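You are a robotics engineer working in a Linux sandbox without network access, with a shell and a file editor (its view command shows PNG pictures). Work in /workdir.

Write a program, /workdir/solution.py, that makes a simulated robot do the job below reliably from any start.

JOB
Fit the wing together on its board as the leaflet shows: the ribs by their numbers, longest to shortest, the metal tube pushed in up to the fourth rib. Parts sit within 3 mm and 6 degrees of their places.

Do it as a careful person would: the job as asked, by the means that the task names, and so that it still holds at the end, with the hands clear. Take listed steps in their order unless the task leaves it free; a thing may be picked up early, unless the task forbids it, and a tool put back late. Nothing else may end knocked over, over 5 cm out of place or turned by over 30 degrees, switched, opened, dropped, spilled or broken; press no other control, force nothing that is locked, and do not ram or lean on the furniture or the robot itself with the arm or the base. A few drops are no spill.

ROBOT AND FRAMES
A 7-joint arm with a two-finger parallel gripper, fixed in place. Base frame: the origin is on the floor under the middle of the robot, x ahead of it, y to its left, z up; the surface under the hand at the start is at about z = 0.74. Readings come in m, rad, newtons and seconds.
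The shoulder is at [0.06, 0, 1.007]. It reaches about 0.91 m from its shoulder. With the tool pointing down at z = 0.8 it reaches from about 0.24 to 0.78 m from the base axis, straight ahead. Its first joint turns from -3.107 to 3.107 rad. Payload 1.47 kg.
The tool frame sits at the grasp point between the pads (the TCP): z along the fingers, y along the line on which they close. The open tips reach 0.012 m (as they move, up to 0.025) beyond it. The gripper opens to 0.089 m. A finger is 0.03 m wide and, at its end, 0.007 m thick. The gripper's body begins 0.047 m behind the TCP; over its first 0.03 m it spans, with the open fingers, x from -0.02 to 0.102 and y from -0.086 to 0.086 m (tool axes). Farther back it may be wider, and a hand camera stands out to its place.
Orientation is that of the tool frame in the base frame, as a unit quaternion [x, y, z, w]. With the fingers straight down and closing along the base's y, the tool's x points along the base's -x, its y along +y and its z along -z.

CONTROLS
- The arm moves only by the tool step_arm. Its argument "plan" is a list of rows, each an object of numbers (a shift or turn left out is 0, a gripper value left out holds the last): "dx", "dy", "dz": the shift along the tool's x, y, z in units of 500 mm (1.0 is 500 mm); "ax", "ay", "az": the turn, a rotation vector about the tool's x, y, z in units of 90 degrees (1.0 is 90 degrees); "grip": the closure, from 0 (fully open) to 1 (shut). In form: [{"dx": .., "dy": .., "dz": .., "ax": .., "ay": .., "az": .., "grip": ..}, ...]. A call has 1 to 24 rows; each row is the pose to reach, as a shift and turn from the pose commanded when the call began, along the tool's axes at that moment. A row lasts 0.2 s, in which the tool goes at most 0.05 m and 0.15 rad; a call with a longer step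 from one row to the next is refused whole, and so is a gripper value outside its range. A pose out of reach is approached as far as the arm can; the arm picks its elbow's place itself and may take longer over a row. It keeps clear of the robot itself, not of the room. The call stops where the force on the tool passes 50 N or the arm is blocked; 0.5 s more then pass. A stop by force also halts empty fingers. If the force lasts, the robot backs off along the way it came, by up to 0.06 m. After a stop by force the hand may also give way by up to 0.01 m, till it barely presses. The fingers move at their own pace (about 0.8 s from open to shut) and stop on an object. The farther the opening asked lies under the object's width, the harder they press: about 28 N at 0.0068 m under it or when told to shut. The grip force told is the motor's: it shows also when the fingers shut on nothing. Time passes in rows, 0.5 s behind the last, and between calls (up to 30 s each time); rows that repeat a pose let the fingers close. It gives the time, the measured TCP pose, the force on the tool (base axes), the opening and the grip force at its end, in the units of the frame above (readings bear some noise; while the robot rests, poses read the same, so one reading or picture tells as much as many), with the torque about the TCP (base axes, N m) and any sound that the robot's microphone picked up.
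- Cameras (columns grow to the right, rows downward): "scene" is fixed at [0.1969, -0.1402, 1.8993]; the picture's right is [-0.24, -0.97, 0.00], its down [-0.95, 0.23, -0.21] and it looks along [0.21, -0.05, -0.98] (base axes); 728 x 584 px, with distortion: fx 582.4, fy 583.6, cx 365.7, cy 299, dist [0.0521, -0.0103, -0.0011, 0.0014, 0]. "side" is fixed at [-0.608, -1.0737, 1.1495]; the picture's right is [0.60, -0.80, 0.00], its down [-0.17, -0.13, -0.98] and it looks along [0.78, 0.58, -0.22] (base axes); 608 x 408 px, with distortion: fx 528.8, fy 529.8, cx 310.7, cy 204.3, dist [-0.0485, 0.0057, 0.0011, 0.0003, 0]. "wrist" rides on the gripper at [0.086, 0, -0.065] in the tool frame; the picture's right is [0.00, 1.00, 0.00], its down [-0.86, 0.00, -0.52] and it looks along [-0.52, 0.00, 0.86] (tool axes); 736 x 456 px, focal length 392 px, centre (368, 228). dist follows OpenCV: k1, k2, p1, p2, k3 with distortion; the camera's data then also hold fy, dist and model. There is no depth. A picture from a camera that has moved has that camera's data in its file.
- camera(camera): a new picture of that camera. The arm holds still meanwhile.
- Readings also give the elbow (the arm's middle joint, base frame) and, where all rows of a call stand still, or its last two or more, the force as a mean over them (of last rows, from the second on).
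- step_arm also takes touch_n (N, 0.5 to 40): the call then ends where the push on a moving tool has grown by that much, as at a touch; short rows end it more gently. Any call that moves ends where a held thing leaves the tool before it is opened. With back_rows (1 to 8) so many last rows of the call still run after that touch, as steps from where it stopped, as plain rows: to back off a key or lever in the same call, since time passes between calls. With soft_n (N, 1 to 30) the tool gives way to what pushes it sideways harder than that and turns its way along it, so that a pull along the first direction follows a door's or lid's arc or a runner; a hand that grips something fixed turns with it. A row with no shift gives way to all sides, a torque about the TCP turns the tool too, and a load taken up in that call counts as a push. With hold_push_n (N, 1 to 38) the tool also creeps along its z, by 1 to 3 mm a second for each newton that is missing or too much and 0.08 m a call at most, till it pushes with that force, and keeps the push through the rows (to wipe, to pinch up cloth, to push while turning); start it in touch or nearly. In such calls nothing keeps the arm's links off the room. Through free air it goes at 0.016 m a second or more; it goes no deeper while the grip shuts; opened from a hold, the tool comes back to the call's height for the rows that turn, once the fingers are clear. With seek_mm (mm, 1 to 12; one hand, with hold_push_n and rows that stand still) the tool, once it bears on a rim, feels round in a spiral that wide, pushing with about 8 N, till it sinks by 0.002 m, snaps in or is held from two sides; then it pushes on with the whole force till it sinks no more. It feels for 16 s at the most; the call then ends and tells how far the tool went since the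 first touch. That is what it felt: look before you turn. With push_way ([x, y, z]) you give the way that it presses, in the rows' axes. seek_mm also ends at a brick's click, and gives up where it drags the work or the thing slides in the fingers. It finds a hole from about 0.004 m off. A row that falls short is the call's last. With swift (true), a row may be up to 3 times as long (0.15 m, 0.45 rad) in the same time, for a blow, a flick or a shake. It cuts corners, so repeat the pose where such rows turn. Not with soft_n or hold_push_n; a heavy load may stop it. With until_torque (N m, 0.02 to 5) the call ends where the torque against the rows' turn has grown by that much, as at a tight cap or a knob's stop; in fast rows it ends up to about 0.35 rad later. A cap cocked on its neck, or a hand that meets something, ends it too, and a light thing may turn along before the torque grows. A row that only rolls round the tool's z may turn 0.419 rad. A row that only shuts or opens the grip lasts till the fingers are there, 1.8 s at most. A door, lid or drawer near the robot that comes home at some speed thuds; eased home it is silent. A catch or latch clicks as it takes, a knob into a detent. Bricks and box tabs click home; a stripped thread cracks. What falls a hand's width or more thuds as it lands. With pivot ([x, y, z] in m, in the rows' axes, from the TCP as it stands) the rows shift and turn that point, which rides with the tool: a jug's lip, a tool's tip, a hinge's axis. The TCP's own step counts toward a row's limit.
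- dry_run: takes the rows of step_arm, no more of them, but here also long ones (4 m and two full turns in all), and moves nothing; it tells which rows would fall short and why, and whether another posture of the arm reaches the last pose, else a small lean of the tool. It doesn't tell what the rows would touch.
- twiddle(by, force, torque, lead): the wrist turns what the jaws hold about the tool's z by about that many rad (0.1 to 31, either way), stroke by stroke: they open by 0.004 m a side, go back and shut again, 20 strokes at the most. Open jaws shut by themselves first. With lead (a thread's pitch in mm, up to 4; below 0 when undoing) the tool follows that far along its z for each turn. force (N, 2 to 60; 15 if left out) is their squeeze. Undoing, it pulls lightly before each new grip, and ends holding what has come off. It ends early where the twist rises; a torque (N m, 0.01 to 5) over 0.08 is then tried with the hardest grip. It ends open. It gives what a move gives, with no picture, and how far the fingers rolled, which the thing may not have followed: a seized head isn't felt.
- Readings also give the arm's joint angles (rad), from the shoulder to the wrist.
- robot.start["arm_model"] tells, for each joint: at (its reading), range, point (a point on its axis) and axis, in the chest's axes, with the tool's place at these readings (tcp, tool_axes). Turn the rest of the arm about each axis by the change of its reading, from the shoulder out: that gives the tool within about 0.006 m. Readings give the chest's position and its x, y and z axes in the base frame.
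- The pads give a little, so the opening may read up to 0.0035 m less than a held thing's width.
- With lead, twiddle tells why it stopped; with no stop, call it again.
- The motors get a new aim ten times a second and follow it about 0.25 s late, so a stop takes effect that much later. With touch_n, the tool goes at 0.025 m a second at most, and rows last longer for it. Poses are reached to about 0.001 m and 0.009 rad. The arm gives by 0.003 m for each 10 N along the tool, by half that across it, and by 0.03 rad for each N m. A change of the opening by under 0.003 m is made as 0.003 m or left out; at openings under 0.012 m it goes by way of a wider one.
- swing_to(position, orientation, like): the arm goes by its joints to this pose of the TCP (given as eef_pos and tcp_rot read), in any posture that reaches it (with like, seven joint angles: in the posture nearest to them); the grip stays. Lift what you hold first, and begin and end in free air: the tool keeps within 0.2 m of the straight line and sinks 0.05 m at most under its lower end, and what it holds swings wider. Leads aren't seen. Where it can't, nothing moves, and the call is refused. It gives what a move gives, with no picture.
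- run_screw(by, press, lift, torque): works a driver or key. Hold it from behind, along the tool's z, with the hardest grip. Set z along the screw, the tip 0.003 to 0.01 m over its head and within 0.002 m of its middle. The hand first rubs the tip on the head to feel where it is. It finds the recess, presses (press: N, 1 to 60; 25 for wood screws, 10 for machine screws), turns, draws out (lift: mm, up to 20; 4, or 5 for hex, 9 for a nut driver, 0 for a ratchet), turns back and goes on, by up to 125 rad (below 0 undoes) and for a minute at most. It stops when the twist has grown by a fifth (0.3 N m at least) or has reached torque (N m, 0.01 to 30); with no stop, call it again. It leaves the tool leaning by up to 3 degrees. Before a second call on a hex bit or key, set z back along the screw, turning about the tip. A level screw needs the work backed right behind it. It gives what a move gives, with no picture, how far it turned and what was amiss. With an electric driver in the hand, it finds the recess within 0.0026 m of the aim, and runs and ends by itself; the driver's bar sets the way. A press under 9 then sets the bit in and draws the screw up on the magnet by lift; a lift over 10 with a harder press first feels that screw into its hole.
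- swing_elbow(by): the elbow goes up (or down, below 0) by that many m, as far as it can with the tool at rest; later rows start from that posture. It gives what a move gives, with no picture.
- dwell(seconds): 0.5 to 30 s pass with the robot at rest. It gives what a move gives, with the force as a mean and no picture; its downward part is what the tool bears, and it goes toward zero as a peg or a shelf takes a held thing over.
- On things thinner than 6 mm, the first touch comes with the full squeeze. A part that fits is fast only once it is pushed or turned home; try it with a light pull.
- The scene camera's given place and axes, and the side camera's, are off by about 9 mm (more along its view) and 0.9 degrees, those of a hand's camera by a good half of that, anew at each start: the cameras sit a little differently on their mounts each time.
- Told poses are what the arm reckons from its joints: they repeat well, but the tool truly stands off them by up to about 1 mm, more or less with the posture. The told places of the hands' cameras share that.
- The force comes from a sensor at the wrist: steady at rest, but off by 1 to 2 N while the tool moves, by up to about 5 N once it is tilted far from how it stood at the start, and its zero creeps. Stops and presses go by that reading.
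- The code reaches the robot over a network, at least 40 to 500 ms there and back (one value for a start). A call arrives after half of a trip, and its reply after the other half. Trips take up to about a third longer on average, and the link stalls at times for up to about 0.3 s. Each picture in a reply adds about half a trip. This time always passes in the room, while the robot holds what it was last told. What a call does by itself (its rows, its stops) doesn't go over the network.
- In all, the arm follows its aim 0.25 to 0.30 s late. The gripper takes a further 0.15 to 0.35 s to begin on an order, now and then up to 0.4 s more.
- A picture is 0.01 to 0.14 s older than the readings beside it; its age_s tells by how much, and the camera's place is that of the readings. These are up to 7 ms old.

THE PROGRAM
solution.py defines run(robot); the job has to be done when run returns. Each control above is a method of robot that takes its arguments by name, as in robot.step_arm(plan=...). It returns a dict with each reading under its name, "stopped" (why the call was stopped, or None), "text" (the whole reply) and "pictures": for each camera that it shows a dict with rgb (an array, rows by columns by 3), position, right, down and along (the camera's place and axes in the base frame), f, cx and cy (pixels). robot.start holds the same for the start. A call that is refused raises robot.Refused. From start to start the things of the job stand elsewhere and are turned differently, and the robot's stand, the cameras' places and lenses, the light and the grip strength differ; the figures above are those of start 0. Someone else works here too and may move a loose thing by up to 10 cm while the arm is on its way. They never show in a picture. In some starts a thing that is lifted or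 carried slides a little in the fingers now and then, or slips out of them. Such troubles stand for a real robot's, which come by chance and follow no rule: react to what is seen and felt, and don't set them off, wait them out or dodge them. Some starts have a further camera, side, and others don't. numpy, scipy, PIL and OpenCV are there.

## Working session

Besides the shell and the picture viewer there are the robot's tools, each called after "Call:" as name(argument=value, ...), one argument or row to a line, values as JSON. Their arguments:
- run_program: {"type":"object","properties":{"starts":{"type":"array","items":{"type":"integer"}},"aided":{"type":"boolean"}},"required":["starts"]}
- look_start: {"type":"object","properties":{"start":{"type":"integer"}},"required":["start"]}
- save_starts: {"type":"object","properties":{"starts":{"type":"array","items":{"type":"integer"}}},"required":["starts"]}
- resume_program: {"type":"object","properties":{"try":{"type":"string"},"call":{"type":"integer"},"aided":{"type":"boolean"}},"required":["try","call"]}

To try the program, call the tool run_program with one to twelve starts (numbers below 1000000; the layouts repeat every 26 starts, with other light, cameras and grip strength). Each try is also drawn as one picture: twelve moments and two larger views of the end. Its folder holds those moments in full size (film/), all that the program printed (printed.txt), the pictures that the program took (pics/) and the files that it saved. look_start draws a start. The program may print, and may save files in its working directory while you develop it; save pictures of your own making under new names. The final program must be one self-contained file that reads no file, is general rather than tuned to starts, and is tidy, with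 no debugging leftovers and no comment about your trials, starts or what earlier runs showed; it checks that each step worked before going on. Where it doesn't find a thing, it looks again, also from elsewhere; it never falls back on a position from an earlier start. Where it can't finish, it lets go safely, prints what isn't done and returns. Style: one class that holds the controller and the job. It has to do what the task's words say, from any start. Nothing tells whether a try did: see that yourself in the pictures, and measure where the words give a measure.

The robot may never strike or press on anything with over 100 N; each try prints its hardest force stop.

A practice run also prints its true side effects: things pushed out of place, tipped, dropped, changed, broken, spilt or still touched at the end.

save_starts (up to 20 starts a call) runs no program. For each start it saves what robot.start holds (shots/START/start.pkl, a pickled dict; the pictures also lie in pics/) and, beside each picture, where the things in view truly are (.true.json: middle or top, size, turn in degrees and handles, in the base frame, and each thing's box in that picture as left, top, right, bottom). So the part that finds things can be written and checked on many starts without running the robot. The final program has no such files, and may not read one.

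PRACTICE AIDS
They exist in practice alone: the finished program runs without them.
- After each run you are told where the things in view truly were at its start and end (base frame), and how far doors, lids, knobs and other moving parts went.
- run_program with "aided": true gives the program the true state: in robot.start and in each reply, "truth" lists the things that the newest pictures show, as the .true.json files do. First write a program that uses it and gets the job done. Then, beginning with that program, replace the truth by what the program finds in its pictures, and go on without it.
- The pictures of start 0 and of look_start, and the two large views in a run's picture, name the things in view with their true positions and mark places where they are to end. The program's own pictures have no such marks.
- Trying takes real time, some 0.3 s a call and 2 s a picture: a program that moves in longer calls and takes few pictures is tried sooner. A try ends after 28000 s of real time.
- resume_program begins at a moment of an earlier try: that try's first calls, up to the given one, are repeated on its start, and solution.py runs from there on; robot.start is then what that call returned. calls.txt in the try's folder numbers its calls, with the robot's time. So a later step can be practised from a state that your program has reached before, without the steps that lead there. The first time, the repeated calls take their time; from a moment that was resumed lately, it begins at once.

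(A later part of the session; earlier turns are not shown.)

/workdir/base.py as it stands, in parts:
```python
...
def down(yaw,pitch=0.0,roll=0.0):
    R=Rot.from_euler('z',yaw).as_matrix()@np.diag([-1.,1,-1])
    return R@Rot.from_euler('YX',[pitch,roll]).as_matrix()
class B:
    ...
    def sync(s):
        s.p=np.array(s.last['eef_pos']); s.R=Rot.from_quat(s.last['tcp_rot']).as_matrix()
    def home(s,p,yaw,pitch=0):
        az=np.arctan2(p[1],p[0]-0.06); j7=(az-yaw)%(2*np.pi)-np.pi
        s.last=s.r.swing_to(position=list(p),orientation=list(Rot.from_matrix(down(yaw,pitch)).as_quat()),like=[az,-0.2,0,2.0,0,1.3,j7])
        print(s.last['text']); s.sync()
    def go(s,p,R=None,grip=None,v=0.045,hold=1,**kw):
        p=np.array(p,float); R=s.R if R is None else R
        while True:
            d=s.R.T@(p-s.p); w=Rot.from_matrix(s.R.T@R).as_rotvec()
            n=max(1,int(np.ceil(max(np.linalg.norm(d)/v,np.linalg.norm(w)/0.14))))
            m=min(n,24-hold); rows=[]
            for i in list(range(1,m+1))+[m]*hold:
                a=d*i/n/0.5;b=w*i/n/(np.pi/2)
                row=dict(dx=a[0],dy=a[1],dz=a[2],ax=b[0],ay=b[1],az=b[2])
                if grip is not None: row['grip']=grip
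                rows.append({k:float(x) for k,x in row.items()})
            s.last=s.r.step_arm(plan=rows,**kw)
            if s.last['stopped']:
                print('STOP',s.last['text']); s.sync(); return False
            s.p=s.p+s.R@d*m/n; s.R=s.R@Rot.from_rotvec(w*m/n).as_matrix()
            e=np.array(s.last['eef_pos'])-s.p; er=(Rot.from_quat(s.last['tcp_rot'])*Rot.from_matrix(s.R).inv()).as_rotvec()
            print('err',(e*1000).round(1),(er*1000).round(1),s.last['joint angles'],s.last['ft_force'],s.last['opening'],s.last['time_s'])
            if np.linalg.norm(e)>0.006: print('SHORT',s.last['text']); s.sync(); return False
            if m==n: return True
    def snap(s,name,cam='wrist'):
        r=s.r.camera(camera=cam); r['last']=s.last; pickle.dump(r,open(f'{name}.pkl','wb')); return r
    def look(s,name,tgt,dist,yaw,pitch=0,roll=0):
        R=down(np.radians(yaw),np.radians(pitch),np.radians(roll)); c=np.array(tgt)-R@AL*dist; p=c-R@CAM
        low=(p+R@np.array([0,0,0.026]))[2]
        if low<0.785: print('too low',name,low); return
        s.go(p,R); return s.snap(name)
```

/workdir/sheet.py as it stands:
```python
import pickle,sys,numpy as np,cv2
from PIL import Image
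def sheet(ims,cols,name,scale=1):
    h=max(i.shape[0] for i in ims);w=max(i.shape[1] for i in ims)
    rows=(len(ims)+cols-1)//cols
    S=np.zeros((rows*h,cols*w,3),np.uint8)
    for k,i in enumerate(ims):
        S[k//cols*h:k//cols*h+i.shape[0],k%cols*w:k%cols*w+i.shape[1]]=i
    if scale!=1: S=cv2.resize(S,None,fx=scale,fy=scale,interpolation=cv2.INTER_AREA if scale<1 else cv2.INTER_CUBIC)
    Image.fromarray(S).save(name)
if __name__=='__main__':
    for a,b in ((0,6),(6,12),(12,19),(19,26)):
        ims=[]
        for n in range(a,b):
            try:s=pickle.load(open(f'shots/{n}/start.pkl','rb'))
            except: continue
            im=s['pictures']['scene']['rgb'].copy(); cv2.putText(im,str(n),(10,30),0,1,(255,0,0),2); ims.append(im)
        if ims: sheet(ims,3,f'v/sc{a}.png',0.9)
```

View /workdir/v/a.png

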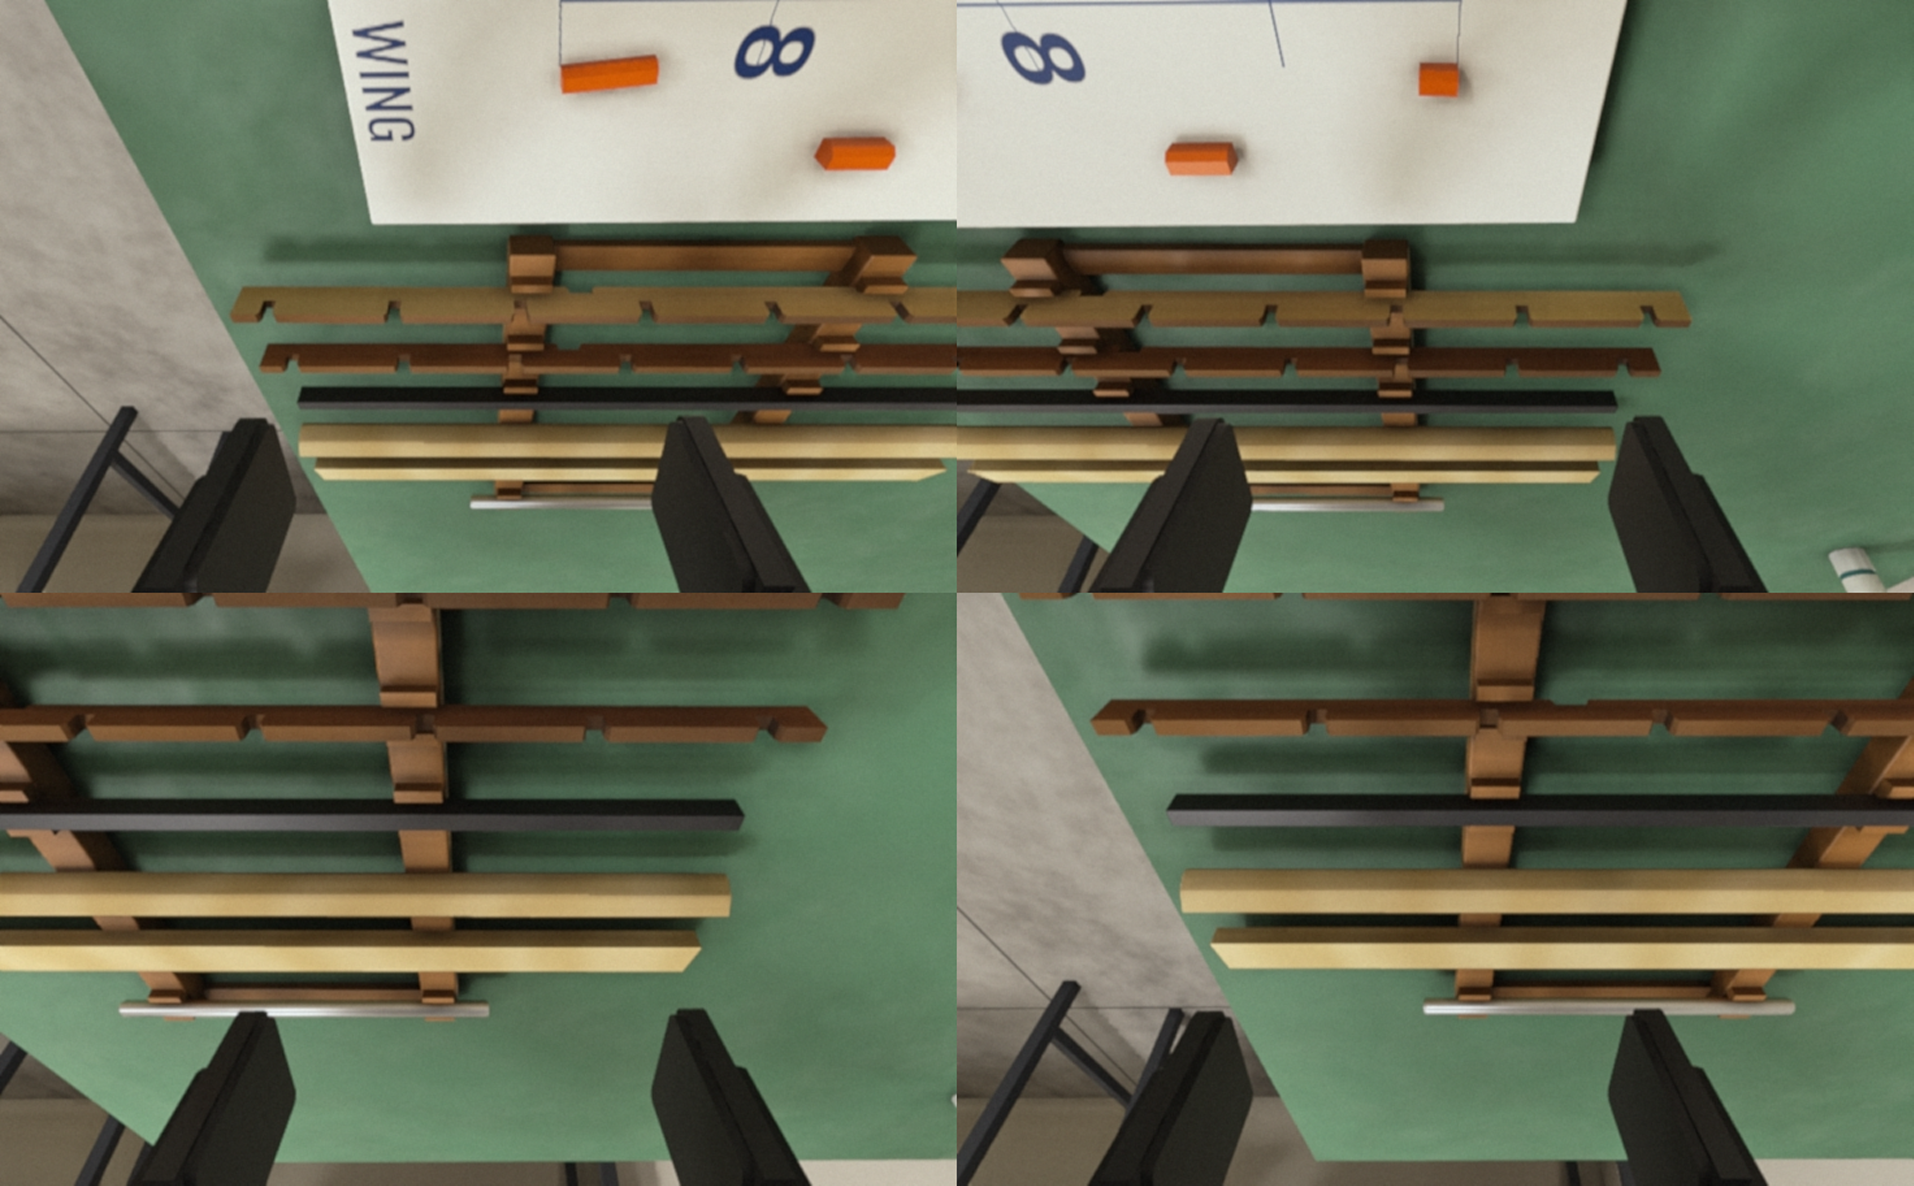

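View /workdir/v/b.png

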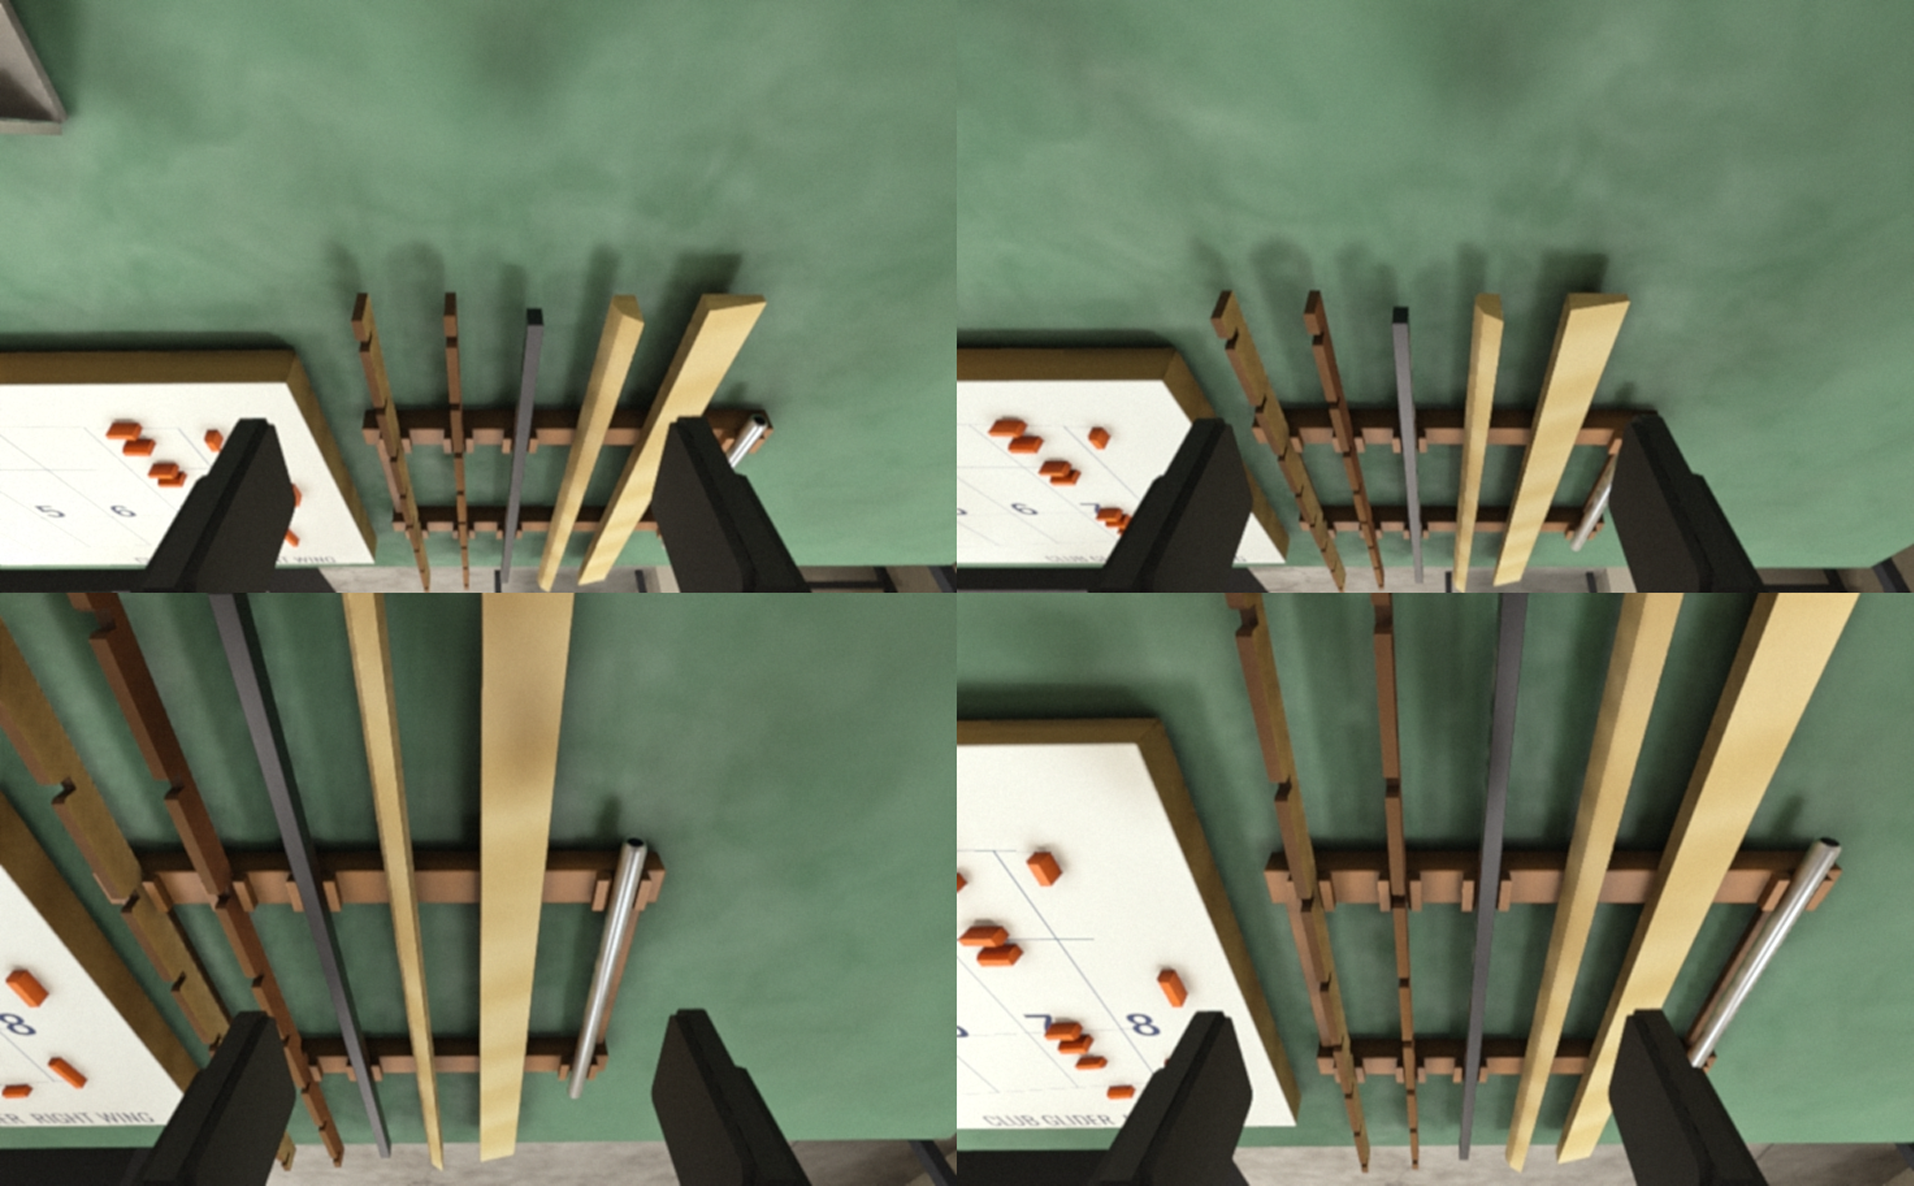

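View /workdir/v/c.png

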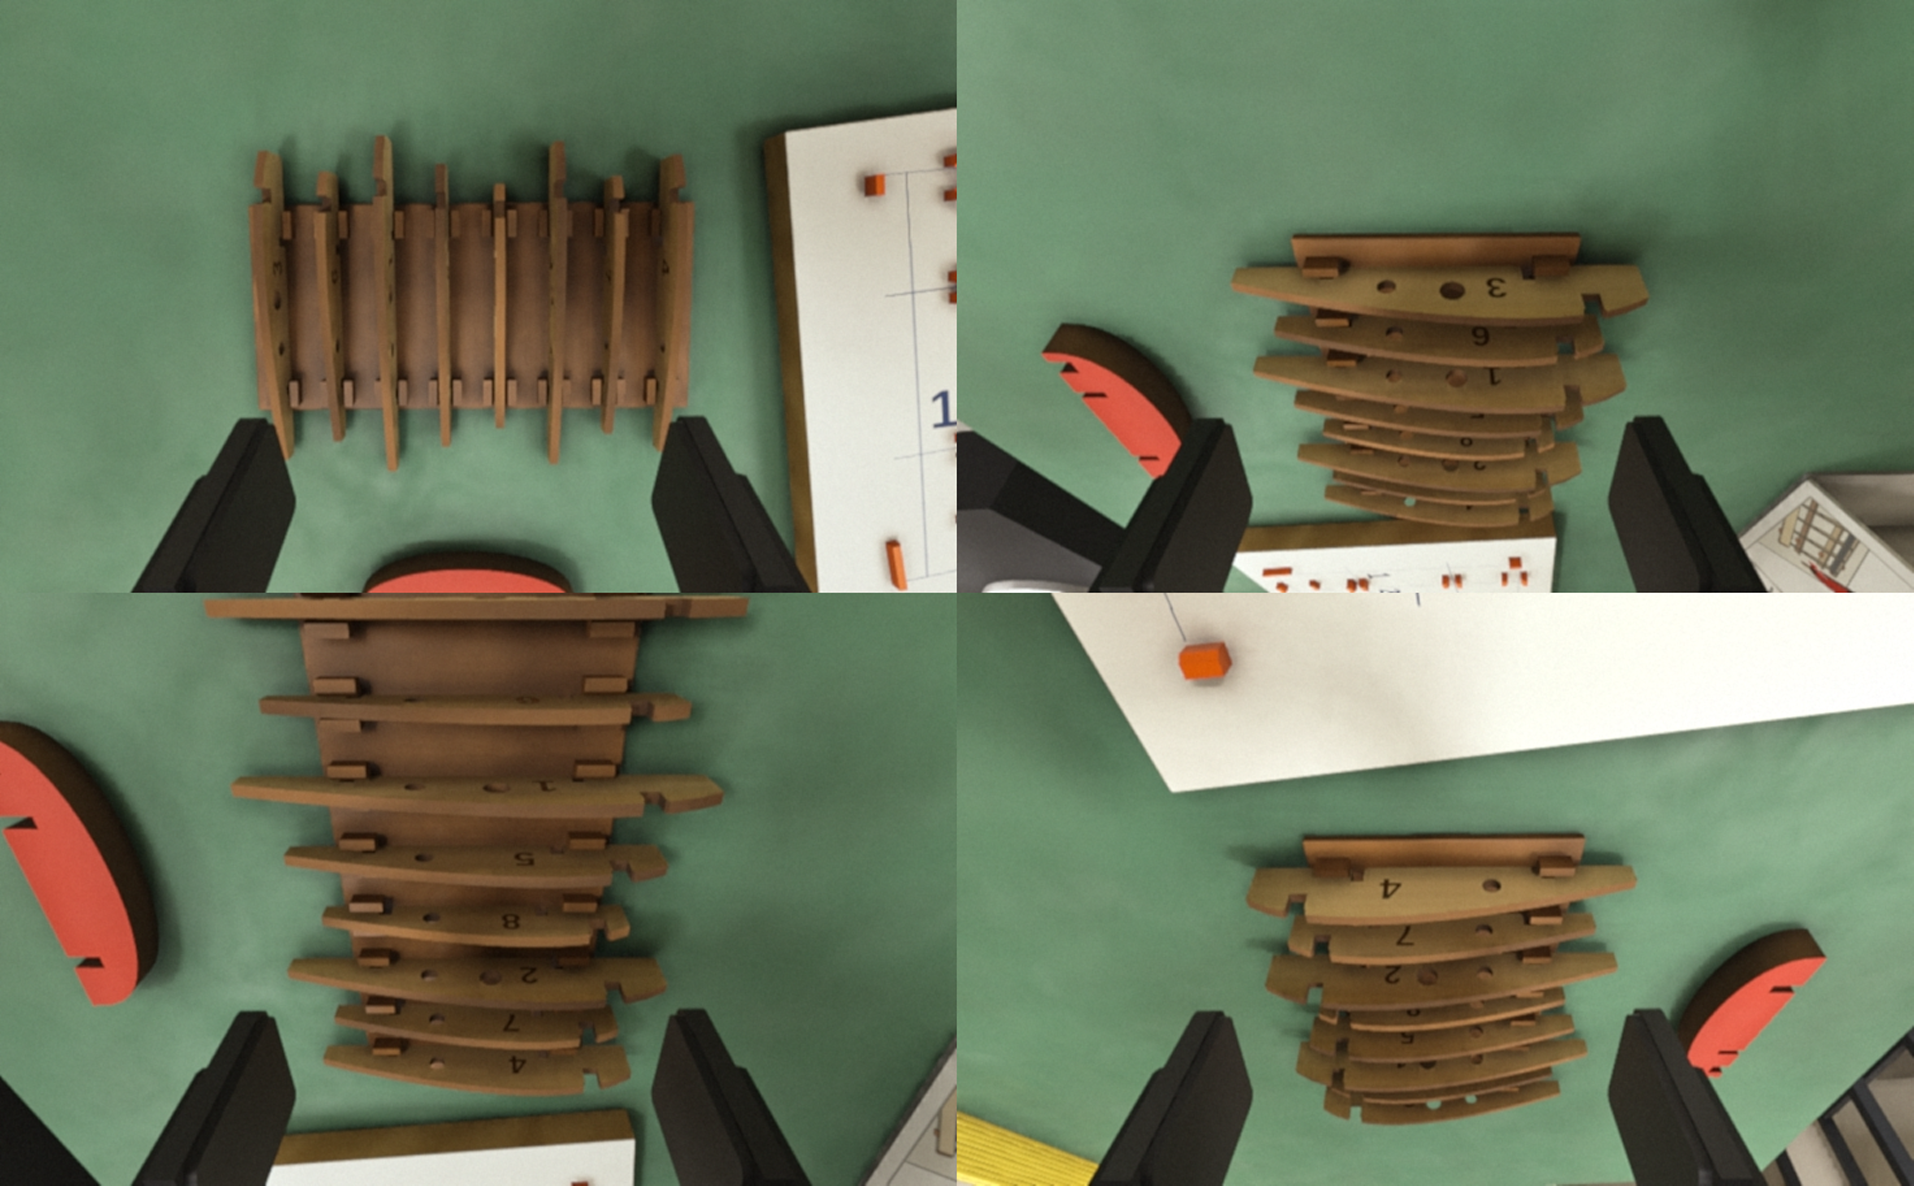

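```bash
cd /workdir; python3 - <<'E'
import pickle,cv2,numpy as np,glob,json
from PIL import Image
for f in sorted(glob.glob('runs/006_start25/film/*'))[:3]:
    a=np.array(Image.open(f)).astype(float);print(f,a.shape,a.mean(),a.std(),np.percentile(a,[1,50,99]))
p=pickle.load(open('runs/004_start0/top0.pkl','rb'))['pictures']['wrist'];im=p['rgb'][::-1,::-1].copy()
g=cv2.cvtColor(im,cv2.COLOR_RGB2GRAY)
c=np.array([[86,65],[872,78],[865,515],[79,505]],np.float32)/1.3-0.3
c=cv2.cornerSubPix(im[...,2].copy(),c.reshape(-1,1,2).copy(),(6,6),(-1,-1),(3,50,0.001)).reshape(-1,2);print(c)
S=4.4
H=cv2.getPerspectiveTransform(c,np.float32([[0,0],[420,0],[420,235],[0,235]])*S)
o=cv2.warpPerspective(im,H,(int(420*S),int(235*S)),flags=cv2.INTER_CUBIC)
for x in range(-200,201,20):
    cv2.line(o,(round((x+210)*S),0),(round((x+210)*S),12),(255,0,0));cv2.putText(o,str(x),(round((x+210)*S)-12,26),0,0.45,(255,0,0))
for y in range(-100,101,20):
    cv2.line(o,(0,round((117.5-y)*S)),(12,round((117.5-y)*S)),(255,0,0));cv2.putText(o,str(y),(14,round((117.5-y)*S)+5),0,0.45,(255,0,0))
Image.fromarray(o).save('v/a.png')
m=((o[...,0].astype(int)-o[...,2])>90).astype(np.uint8);m[:30]=0;m[:,:55]=0
n,l,st,ce=cv2.connectedComponentsWithStats(m)
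for i in range(1,n):
    if st[i,4]>200: print(round(ce[i,0]/S-210,1),round(117.5-ce[i,1]/S,1),(st[i,2:4]/S).round(1))
E
```

```text
runs/006_start25/film/00_0s.png (400, 640, 3) 4.678125 2.4867441533810832 [0. 6. 6.]
runs/006_start25/film/01_0s.png (400, 640, 3) 4.678125 2.4867441533810832 [0. 6. 6.]
runs/006_start25/film/02_3s.png (400, 640, 3) 4.678125 2.4867441533810832 [0. 6. 6.]
[[ 65.419525  48.955147]
 [669.53827   59.440468]
 [664.82025  396.10104 ]
 [ 59.97986  388.4368  ]]
-178.1 91.1 [ 9.5 11.4]
168.1 78.0 [ 9.1 10.9]
-139.5 46.0 [15.7  6.4]
129.7 46.0 [14.5  6.6]
-49.1 40.5 [ 8.  16.8]
-139.5 35.8 [15.2  5.2]
129.6 35.9 [14.5  5.2]
188.6 14.5 [10.2 16.6]
129.6 -15.7 [14.5  5.9]
-49.1 -30.2 [ 8.4 16.6]
129.9 -25.6 [14.3  6.1]
-139.9 -30.4 [15.2  5.9]
-139.2 -40.5 [15.2  5.9]
127.8 -44.3 [13.4  5.7]
166.7 -54.7 [ 9.1 22.5]
-140.4 -70.8 [14.1  5.9]
130.3 -72.5 [13.4  6.4]
-176.5 -88.7 [ 9.5 23.2]
-137.4 -99.0 [14.1  6.8]
```

View /workdir/v/a.png

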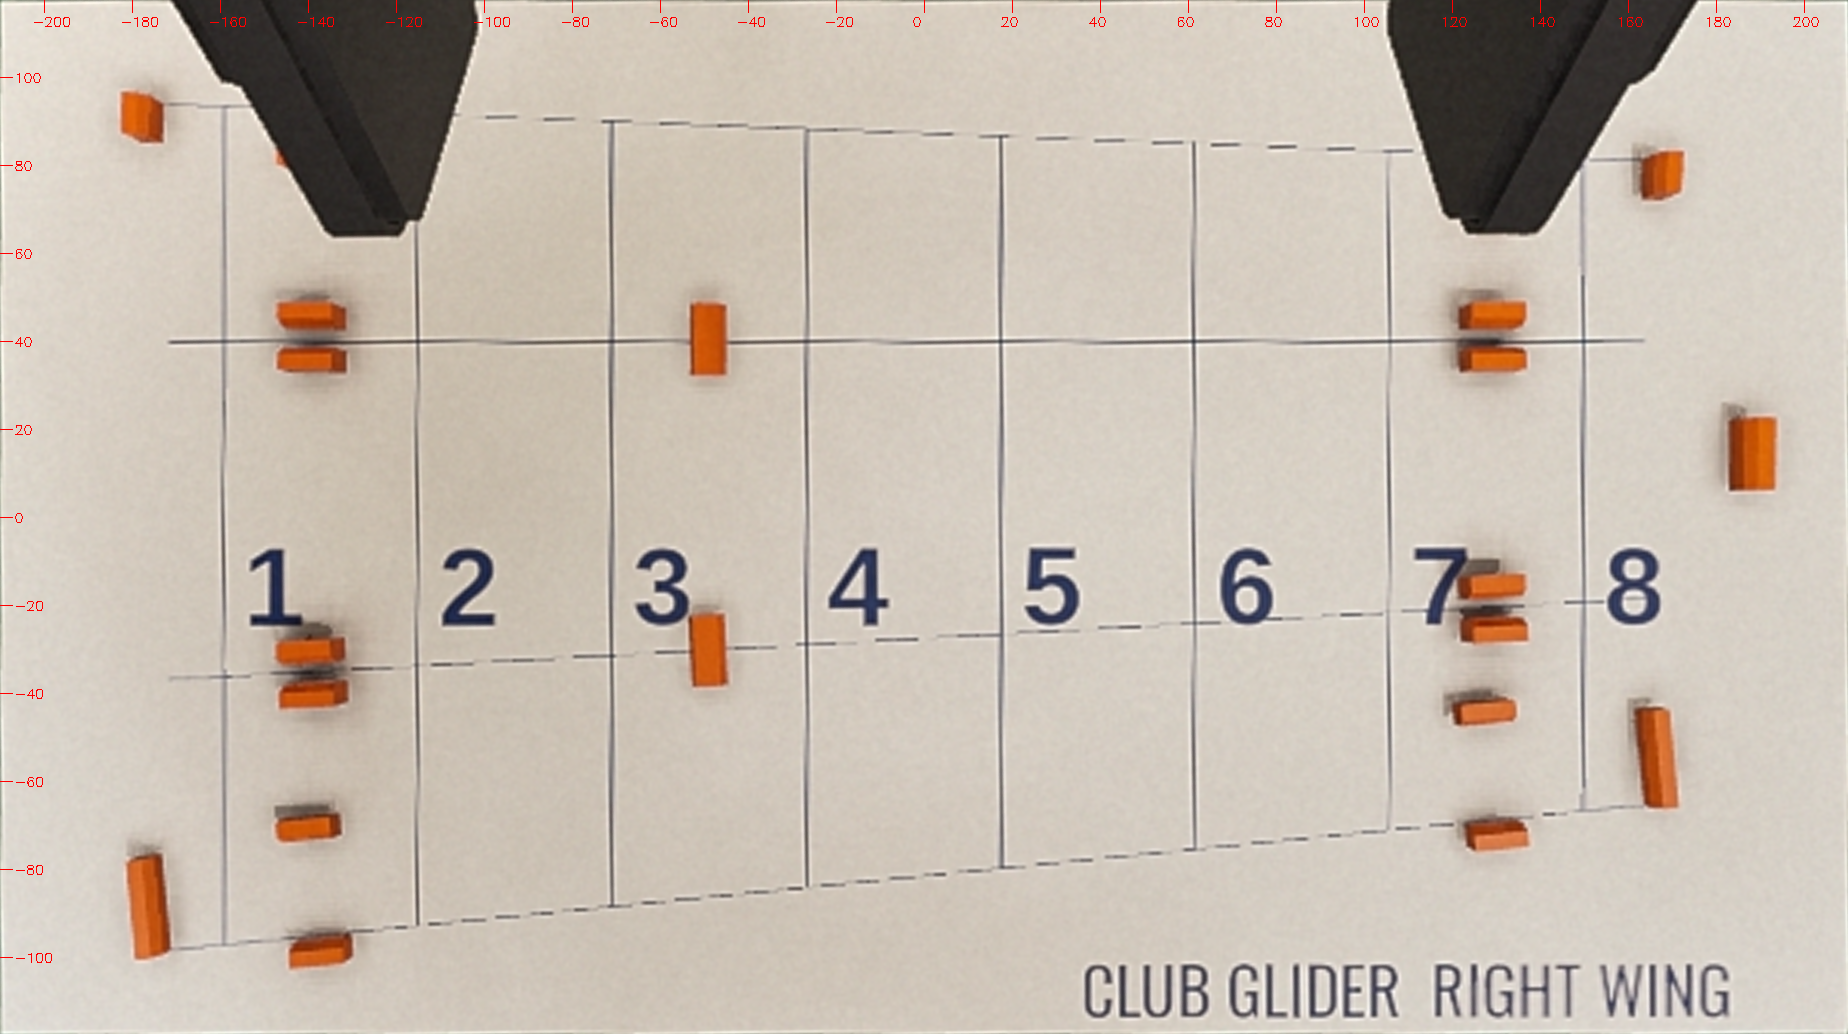

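```bash
cd /workdir; python3 - <<'E'
s=open('base.py').read()
s=s.replace("        while True:\n            d=s.R.T","        while True:\n            s.sync(); d=s.R.T").replace("if low<0.785","if low<0.776").replace("np.array([0,0,0.026])","np.array([0,0,0.013])")
open('base.py','w').write(s)
E
cat base.py > solution.py; cat >> solution.py <<'E'
def run(robot):
    b=B(robot)
    b.home([0.425,-0.15,0.95],np.pi)
    c=np.array([0.425,-0.15,0.76])
    W=lambda u,v,h=0:c+np.array([v,-u,h])/1000
    b.look('b0',c,0.28,180,20)
    b.look('b1',c,0.28,180,0)
    b.look('b2',W(-120,0),0.19,180,15)
    b.look('b3',W(120,0),0.19,180,15)
    b.look('b4',W(130,40),0.125,90,0)
    b.look('b5',W(130,-40),0.125,90,0)
    b.look('b5a',W(-140,40),0.135,90,-10)
    b.look('b5b',W(-140,-60),0.135,90,-10)
    b.look('b6',c,0.33,90,15)
    b.look('b7',W(-49,0),0.135,180,-10)
    b.look('b7a',W(165,0),0.135,180,-10)
    b.look('b7b',W(170,70),0.135,180,-10)
    b.look('b7c',W(-165,70),0.135,180,-10)
    b.look('b8',W(-120,0),0.19,270,0)
    b.look('b9',W(120,0),0.19,270,0)
    b.look('b10',c,0.30,270,10)
    b.look('s0',[0.425-0.06,-0.405,0.76],0.16,273,-22)
    b.look('s1',[0.425+0.06,-0.399,0.76],0.16,273,-22)
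    b.look('s2',[0.425-0.12,-0.408,0.76],0.135,273,-10)
    b.look('s3',[0.425-0.03,-0.403,0.76],0.135,273,-10)
    b.look('s4',[0.425-0.1,-0.50,0.76],0.135,273,-5)
    b.go([0.42,-0.45,0.87],down(np.pi))
    b.look('s5',[0.43,-0.49,0.76],0.30,183,20)
    b.look('s6',[0.48,-0.49,0.76],0.14,183,-5)
    b.look('s7',[0.585,-0.49,0.76],0.14,183,0)
    b.look('s8',[0.32,-0.49,0.76],0.14,183,0)
    b.go([0.38,-0.45,0.87],down(np.pi/2))
    b.look('s9',[0.35,-0.52,0.76],0.16,93,-15)
    b.look('s10',[0.28,-0.51,0.76],0.15,30,-20)
    b.go([0.38,-0.40,0.87],down(np.pi/2))
    b.go([0.42,-0.1,0.90],down(np.pi))
    b.look('r0',[0.454,0.2,0.76],0.20,174,20)
    b.look('r1',[0.454,0.2,0.76],0.15,174,0)
    b.look('t0',[0.309,0.217,0.756],0.15,174,20)
    b.look('t1',[0.309,0.217,0.756],0.13,230,0)
    b.look('t2',[0.309,0.217,0.756],0.13,140,0)
    b.go([0.42,0.25,0.87],down(np.radians(230)))
    b.look('r2',[0.463,0.291,0.757],0.165,264,-25)
    b.look('r3',[0.463,0.291,0.757],0.13,264,-5)
    b.look('r3a',[0.458,0.239,0.757],0.14,264,0)
    b.look('r3b',[0.453,0.187,0.757],0.14,264,0)
    b.go([0.45,0.15,0.87],down(np.pi))
    b.look('r4',[0.445,0.11,0.757],0.165,84,-25)
    b.look('r5',[0.445,0.11,0.757],0.13,84,-5)
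    b.go([0.425,-0.15,0.87],down(np.pi))
    for g in (0.5,0.8,0.955,1.0):
        b.go(b.p,grip=g); b.snap(f'g{g}')
    b.go(b.p,grip=0)
    b.home([0.5,-0.3,0.95],np.radians(-7)+0.0)
    print(b.last['text'])
    yaw=np.radians(-7)
    A=np.array([0.7136,0.0097,0.742]);Bb=np.array([0.6617,-0.4078,0.742]);u=(Bb-A)/np.linalg.norm(Bb-A)
    f=np.array([np.cos(yaw),np.sin(yaw),0]);up=f*0.5+np.array([0,0,0.866])
    b.look('leaf',A+u*0.365+up*0.02,0.145,-7,-8)
    b.look('leaf2',A+u*0.26+up*0.02,0.145,-7,-8)
    b.go(b.p+[-0.08,0,0.05])
E
```

```text
(no output)
```

Call:
run_program(
  starts=[0],
  aided=true,
)

```text
start 0: the program ran to its end; ended at 122 s after 99 calls; force stops 0; side effects: none; picture: runs/007_start0/film.png
truly, at the start (base frame, m): main spar middle [0.425, -0.402, 0.759], turned 3.0 degrees; rear spar middle [0.482, -0.715, 0.746], turned -17.0 degrees; leading edge middle [0.43, -0.496, 0.759], turned 3.0 degrees; trailing edge middle [0.432, -0.536, 0.756], turned 3.0 degrees; carbon spar middle [0.428, -0.464, 0.756], turned 3.0 degrees; joiner tube middle [0.435, -0.577, 0.756], turned 3.0 degrees; plywood rib middle [0.458, 0.239, 0.757], turned -96.0 degrees; plywood rib middle [0.45, 0.161, 0.757], turned -96.0 degrees; plywood rib middle [0.463, 0.291, 0.756], turned -96.0 degrees; plywood rib middle [0.445, 0.11, 0.756], turned -96.0 degrees; plywood rib middle [0.455, 0.213, 0.756], turned -96.0 degrees; plywood rib middle [0.461, 0.265, 0.755], turned -96.0 degrees; plywood rib middle [0.447, 0.135, 0.755], turned -96.0 degrees; plywood rib middle [0.453, 0.187, 0.754], turned -96.0 degrees; wing tip block middle [0.309, 0.217, 0.748], turned 139.0 degrees; building board middle [0.425, -0.15, 0.753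], turned -90.0 degrees
truly, at the end (base frame, m): main spar middle [0.425, -0.402, 0.759], turned 3.0 degrees; rear spar middle [0.482, -0.715, 0.746], turned -17.0 degrees; leading edge middle [0.43, -0.496, 0.759], turned 3.0 degrees; trailing edge middle [0.432, -0.536, 0.756], turned 3.0 degrees; carbon spar middle [0.428, -0.464, 0.756], turned 3.0 degrees; joiner tube middle [0.435, -0.577, 0.756], turned 3.0 degrees; plywood rib middle [0.458, 0.239, 0.757], turned -96.0 degrees; plywood rib middle [0.45, 0.161, 0.757], turned -96.0 degrees; plywood rib middle [0.463, 0.291, 0.756], turned -96.0 degrees; plywood rib middle [0.445, 0.11, 0.756], turned -96.0 degrees; plywood rib middle [0.455, 0.213, 0.756], turned -96.0 degrees; plywood rib middle [0.461, 0.265, 0.755], turned -96.0 degrees; plywood rib middle [0.447, 0.135, 0.755], turned -96.0 degrees; plywood rib middle [0.453, 0.187, 0.754], turned -96.0 degrees; wing tip block middle [0.309, 0.217, 0.748], turned 139.0 degrees; leaflet middle [0.78, -0.21, 0.873], turned -96.0 degrees
 0.  -0.5 -0.3] [-0.5  0.9 -4.4] [0.824, 0.34, -0.206, 2.107, 0.007, 0.761, -0.838] [-0.3, -0.3, -0.1] 0.0888 91.2
err [0.  0.6 0.5] [ 2.7 -3.  -0. ] [0.728, 0.204, -0.211, 2.288, 0.07, 0.651, -1.0] [-0.2, -0.2, 0.2] 0.0888 92.5
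err [0.5 0.1 0.4] [-3.  -2.7  1.5] [0.667, 0.131, -0.246, 2.389, 0.047, 0.625, -1.084] [0.0, 0.2, 0.1] 0.0888 93.8
err [ 0.3 -0.2 -0.9] [-2.  2.  0.] [0.66, -0.03, -0.291, 2.377, -0.012, 0.796, 0.375] [-0.4, -0.2, 0.0] 0.0888 97.0
err [-0.4 -0.  -0.3] [ 0.5  3.  -0.4] [0.461, -0.021, -0.424, 2.553, 0.719, 0.677, 1.127] [-0.3, -0.3, 0.2] 0.0888 100.4
err [0.2 0.7 0.4] [-1.1 -5.5  3.9] [0.593, 0.07, -0.298, 2.505, 0.192, 0.539, 1.805] [-0.3, -0.1, 0.1] 0.0888 102.0
err [-0.5 -0.8 -0.5] [6. 2. 0.] [0.44, -0.15, -0.829, 2.456, -0.148, 0.799, -0.281] [-0.3, -0.2, 0.1] 0.0888 105.4
err [-0.2  0.3  0.2] [-2.  6.  0.] [0.438, -0.154, -0.822, 2.456, -0.161, 0.801, -0.265] [-0.2, -0.4, 0.3] 0.0439 106.9
err [ 0.   0.4 -0.3] [-4. -4.  0.] [0.436, -0.159, -0.82, 2.463, -0.166, 0.789, -0.262] [-0.3, -0.2, 0.0] 0.0179 108.0
err [-0.3 -0.9 -0.2] [-4. -4.  0.] [0.435, -0.159, -0.822, 2.463, -0.166, 0.789, -0.265] [-0.2, -0.1, 0.0] 0.0044 109.3
err [0.2 0.2 0. ] [8. 2. 0.] [0.44, -0.15, -0.827, 2.452, -0.145, 0.801, -0.279] [-0.1, -0.2, 0.0] 0.0 110.9
err [0.2 0.2 0.1] [-0.  4. -4.] [0.438, -0.15, -0.822, 2.454, -0.155, 0.799, -0.265] [-0.1, -0.1, 0.1] 0.078 112.2
time_s: 116.2
eef_pos: [0.4992, -0.3005, 0.9498]
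tcp_rot: [0.06, 0.998, 0.001, -0.001]
ft_force: [-0.2, -0.3, 0.1]
moment: [0.04, -0.03, 0.0]
opening: 0.0888
grasp_force: 0.1
joint angles: [-0.25, 0.241, -0.387, 1.812, 0.101, 1.112, 2.592]
elbow: [0.168, -0.0481, 1.28]
chest position: [0.0002, 0.0001, 1.007]
chest axes: [[1.0, 0.0, 0.0], [0.0, 1.0, 0.0], [0.0, 0.0, 1.0]]
time_s: 116.2
eef_pos: [0.4992, -0.3005, 0.9498]
tcp_rot: [0.06, 0.998, 0.001, -0.001]
ft_force: [-0.2, -0.3, 0.1]
moment: [0.04, -0.03, 0.0]
opening: 0.0888
grasp_force: 0.1
joint angles: [-0.25, 0.241, -0.387, 1.812, 0.101, 1.112, 2.592]
elbow: [0.168, -0.0481, 1.28]
chest position: [0.0002, 0.0001, 1.007]
chest axes: [[1.0, 0.0, 0.0], [0.0, 1.0, 0.0], [0.0, 0.0, 1.0]]
err [ 1.2 -0.1  0.5] [-1.5 -0.6 -0.3] [-0.375, 0.96, -0.274, 1.082, 0.328, 1.009, 2.581] [-0.1, -0.6, 0.3] 0.0888 118.3
err [0.2 0.5 0.1] [-1.6 -0.6  1.7] [-0.204, 0.803, -0.253, 1.36, 0.279, 0.876, 2.724] [0.0, -0.3, 0.0] 0.0888 119.9
err [-0.1 -0.5  0. ] [-1.5 -0.6 -0.3] [-0.169, 0.485, -0.309, 1.738, 0.253, 0.817, 2.665] [-0.4, -0.3, 0.0] 0.0888 121.5
```

```bash
cd /workdir; grep -i "too low\|SHORT\|STOP" runs/007_start0/printed.txt; python3 - <<'E'
import pickle,cv2,numpy as np
from sheet import sheet
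L=lambda n:pickle.load(open(f'runs/007_start0/{n}.pkl','rb'))['pictures']['wrist']['rgb'][::-1,::-1]
sheet([L(n) for n in ('b4','b7','s2','s3','r3','r5')],2,'v/a.png',1.3)
E
```

```text
(no output)
```

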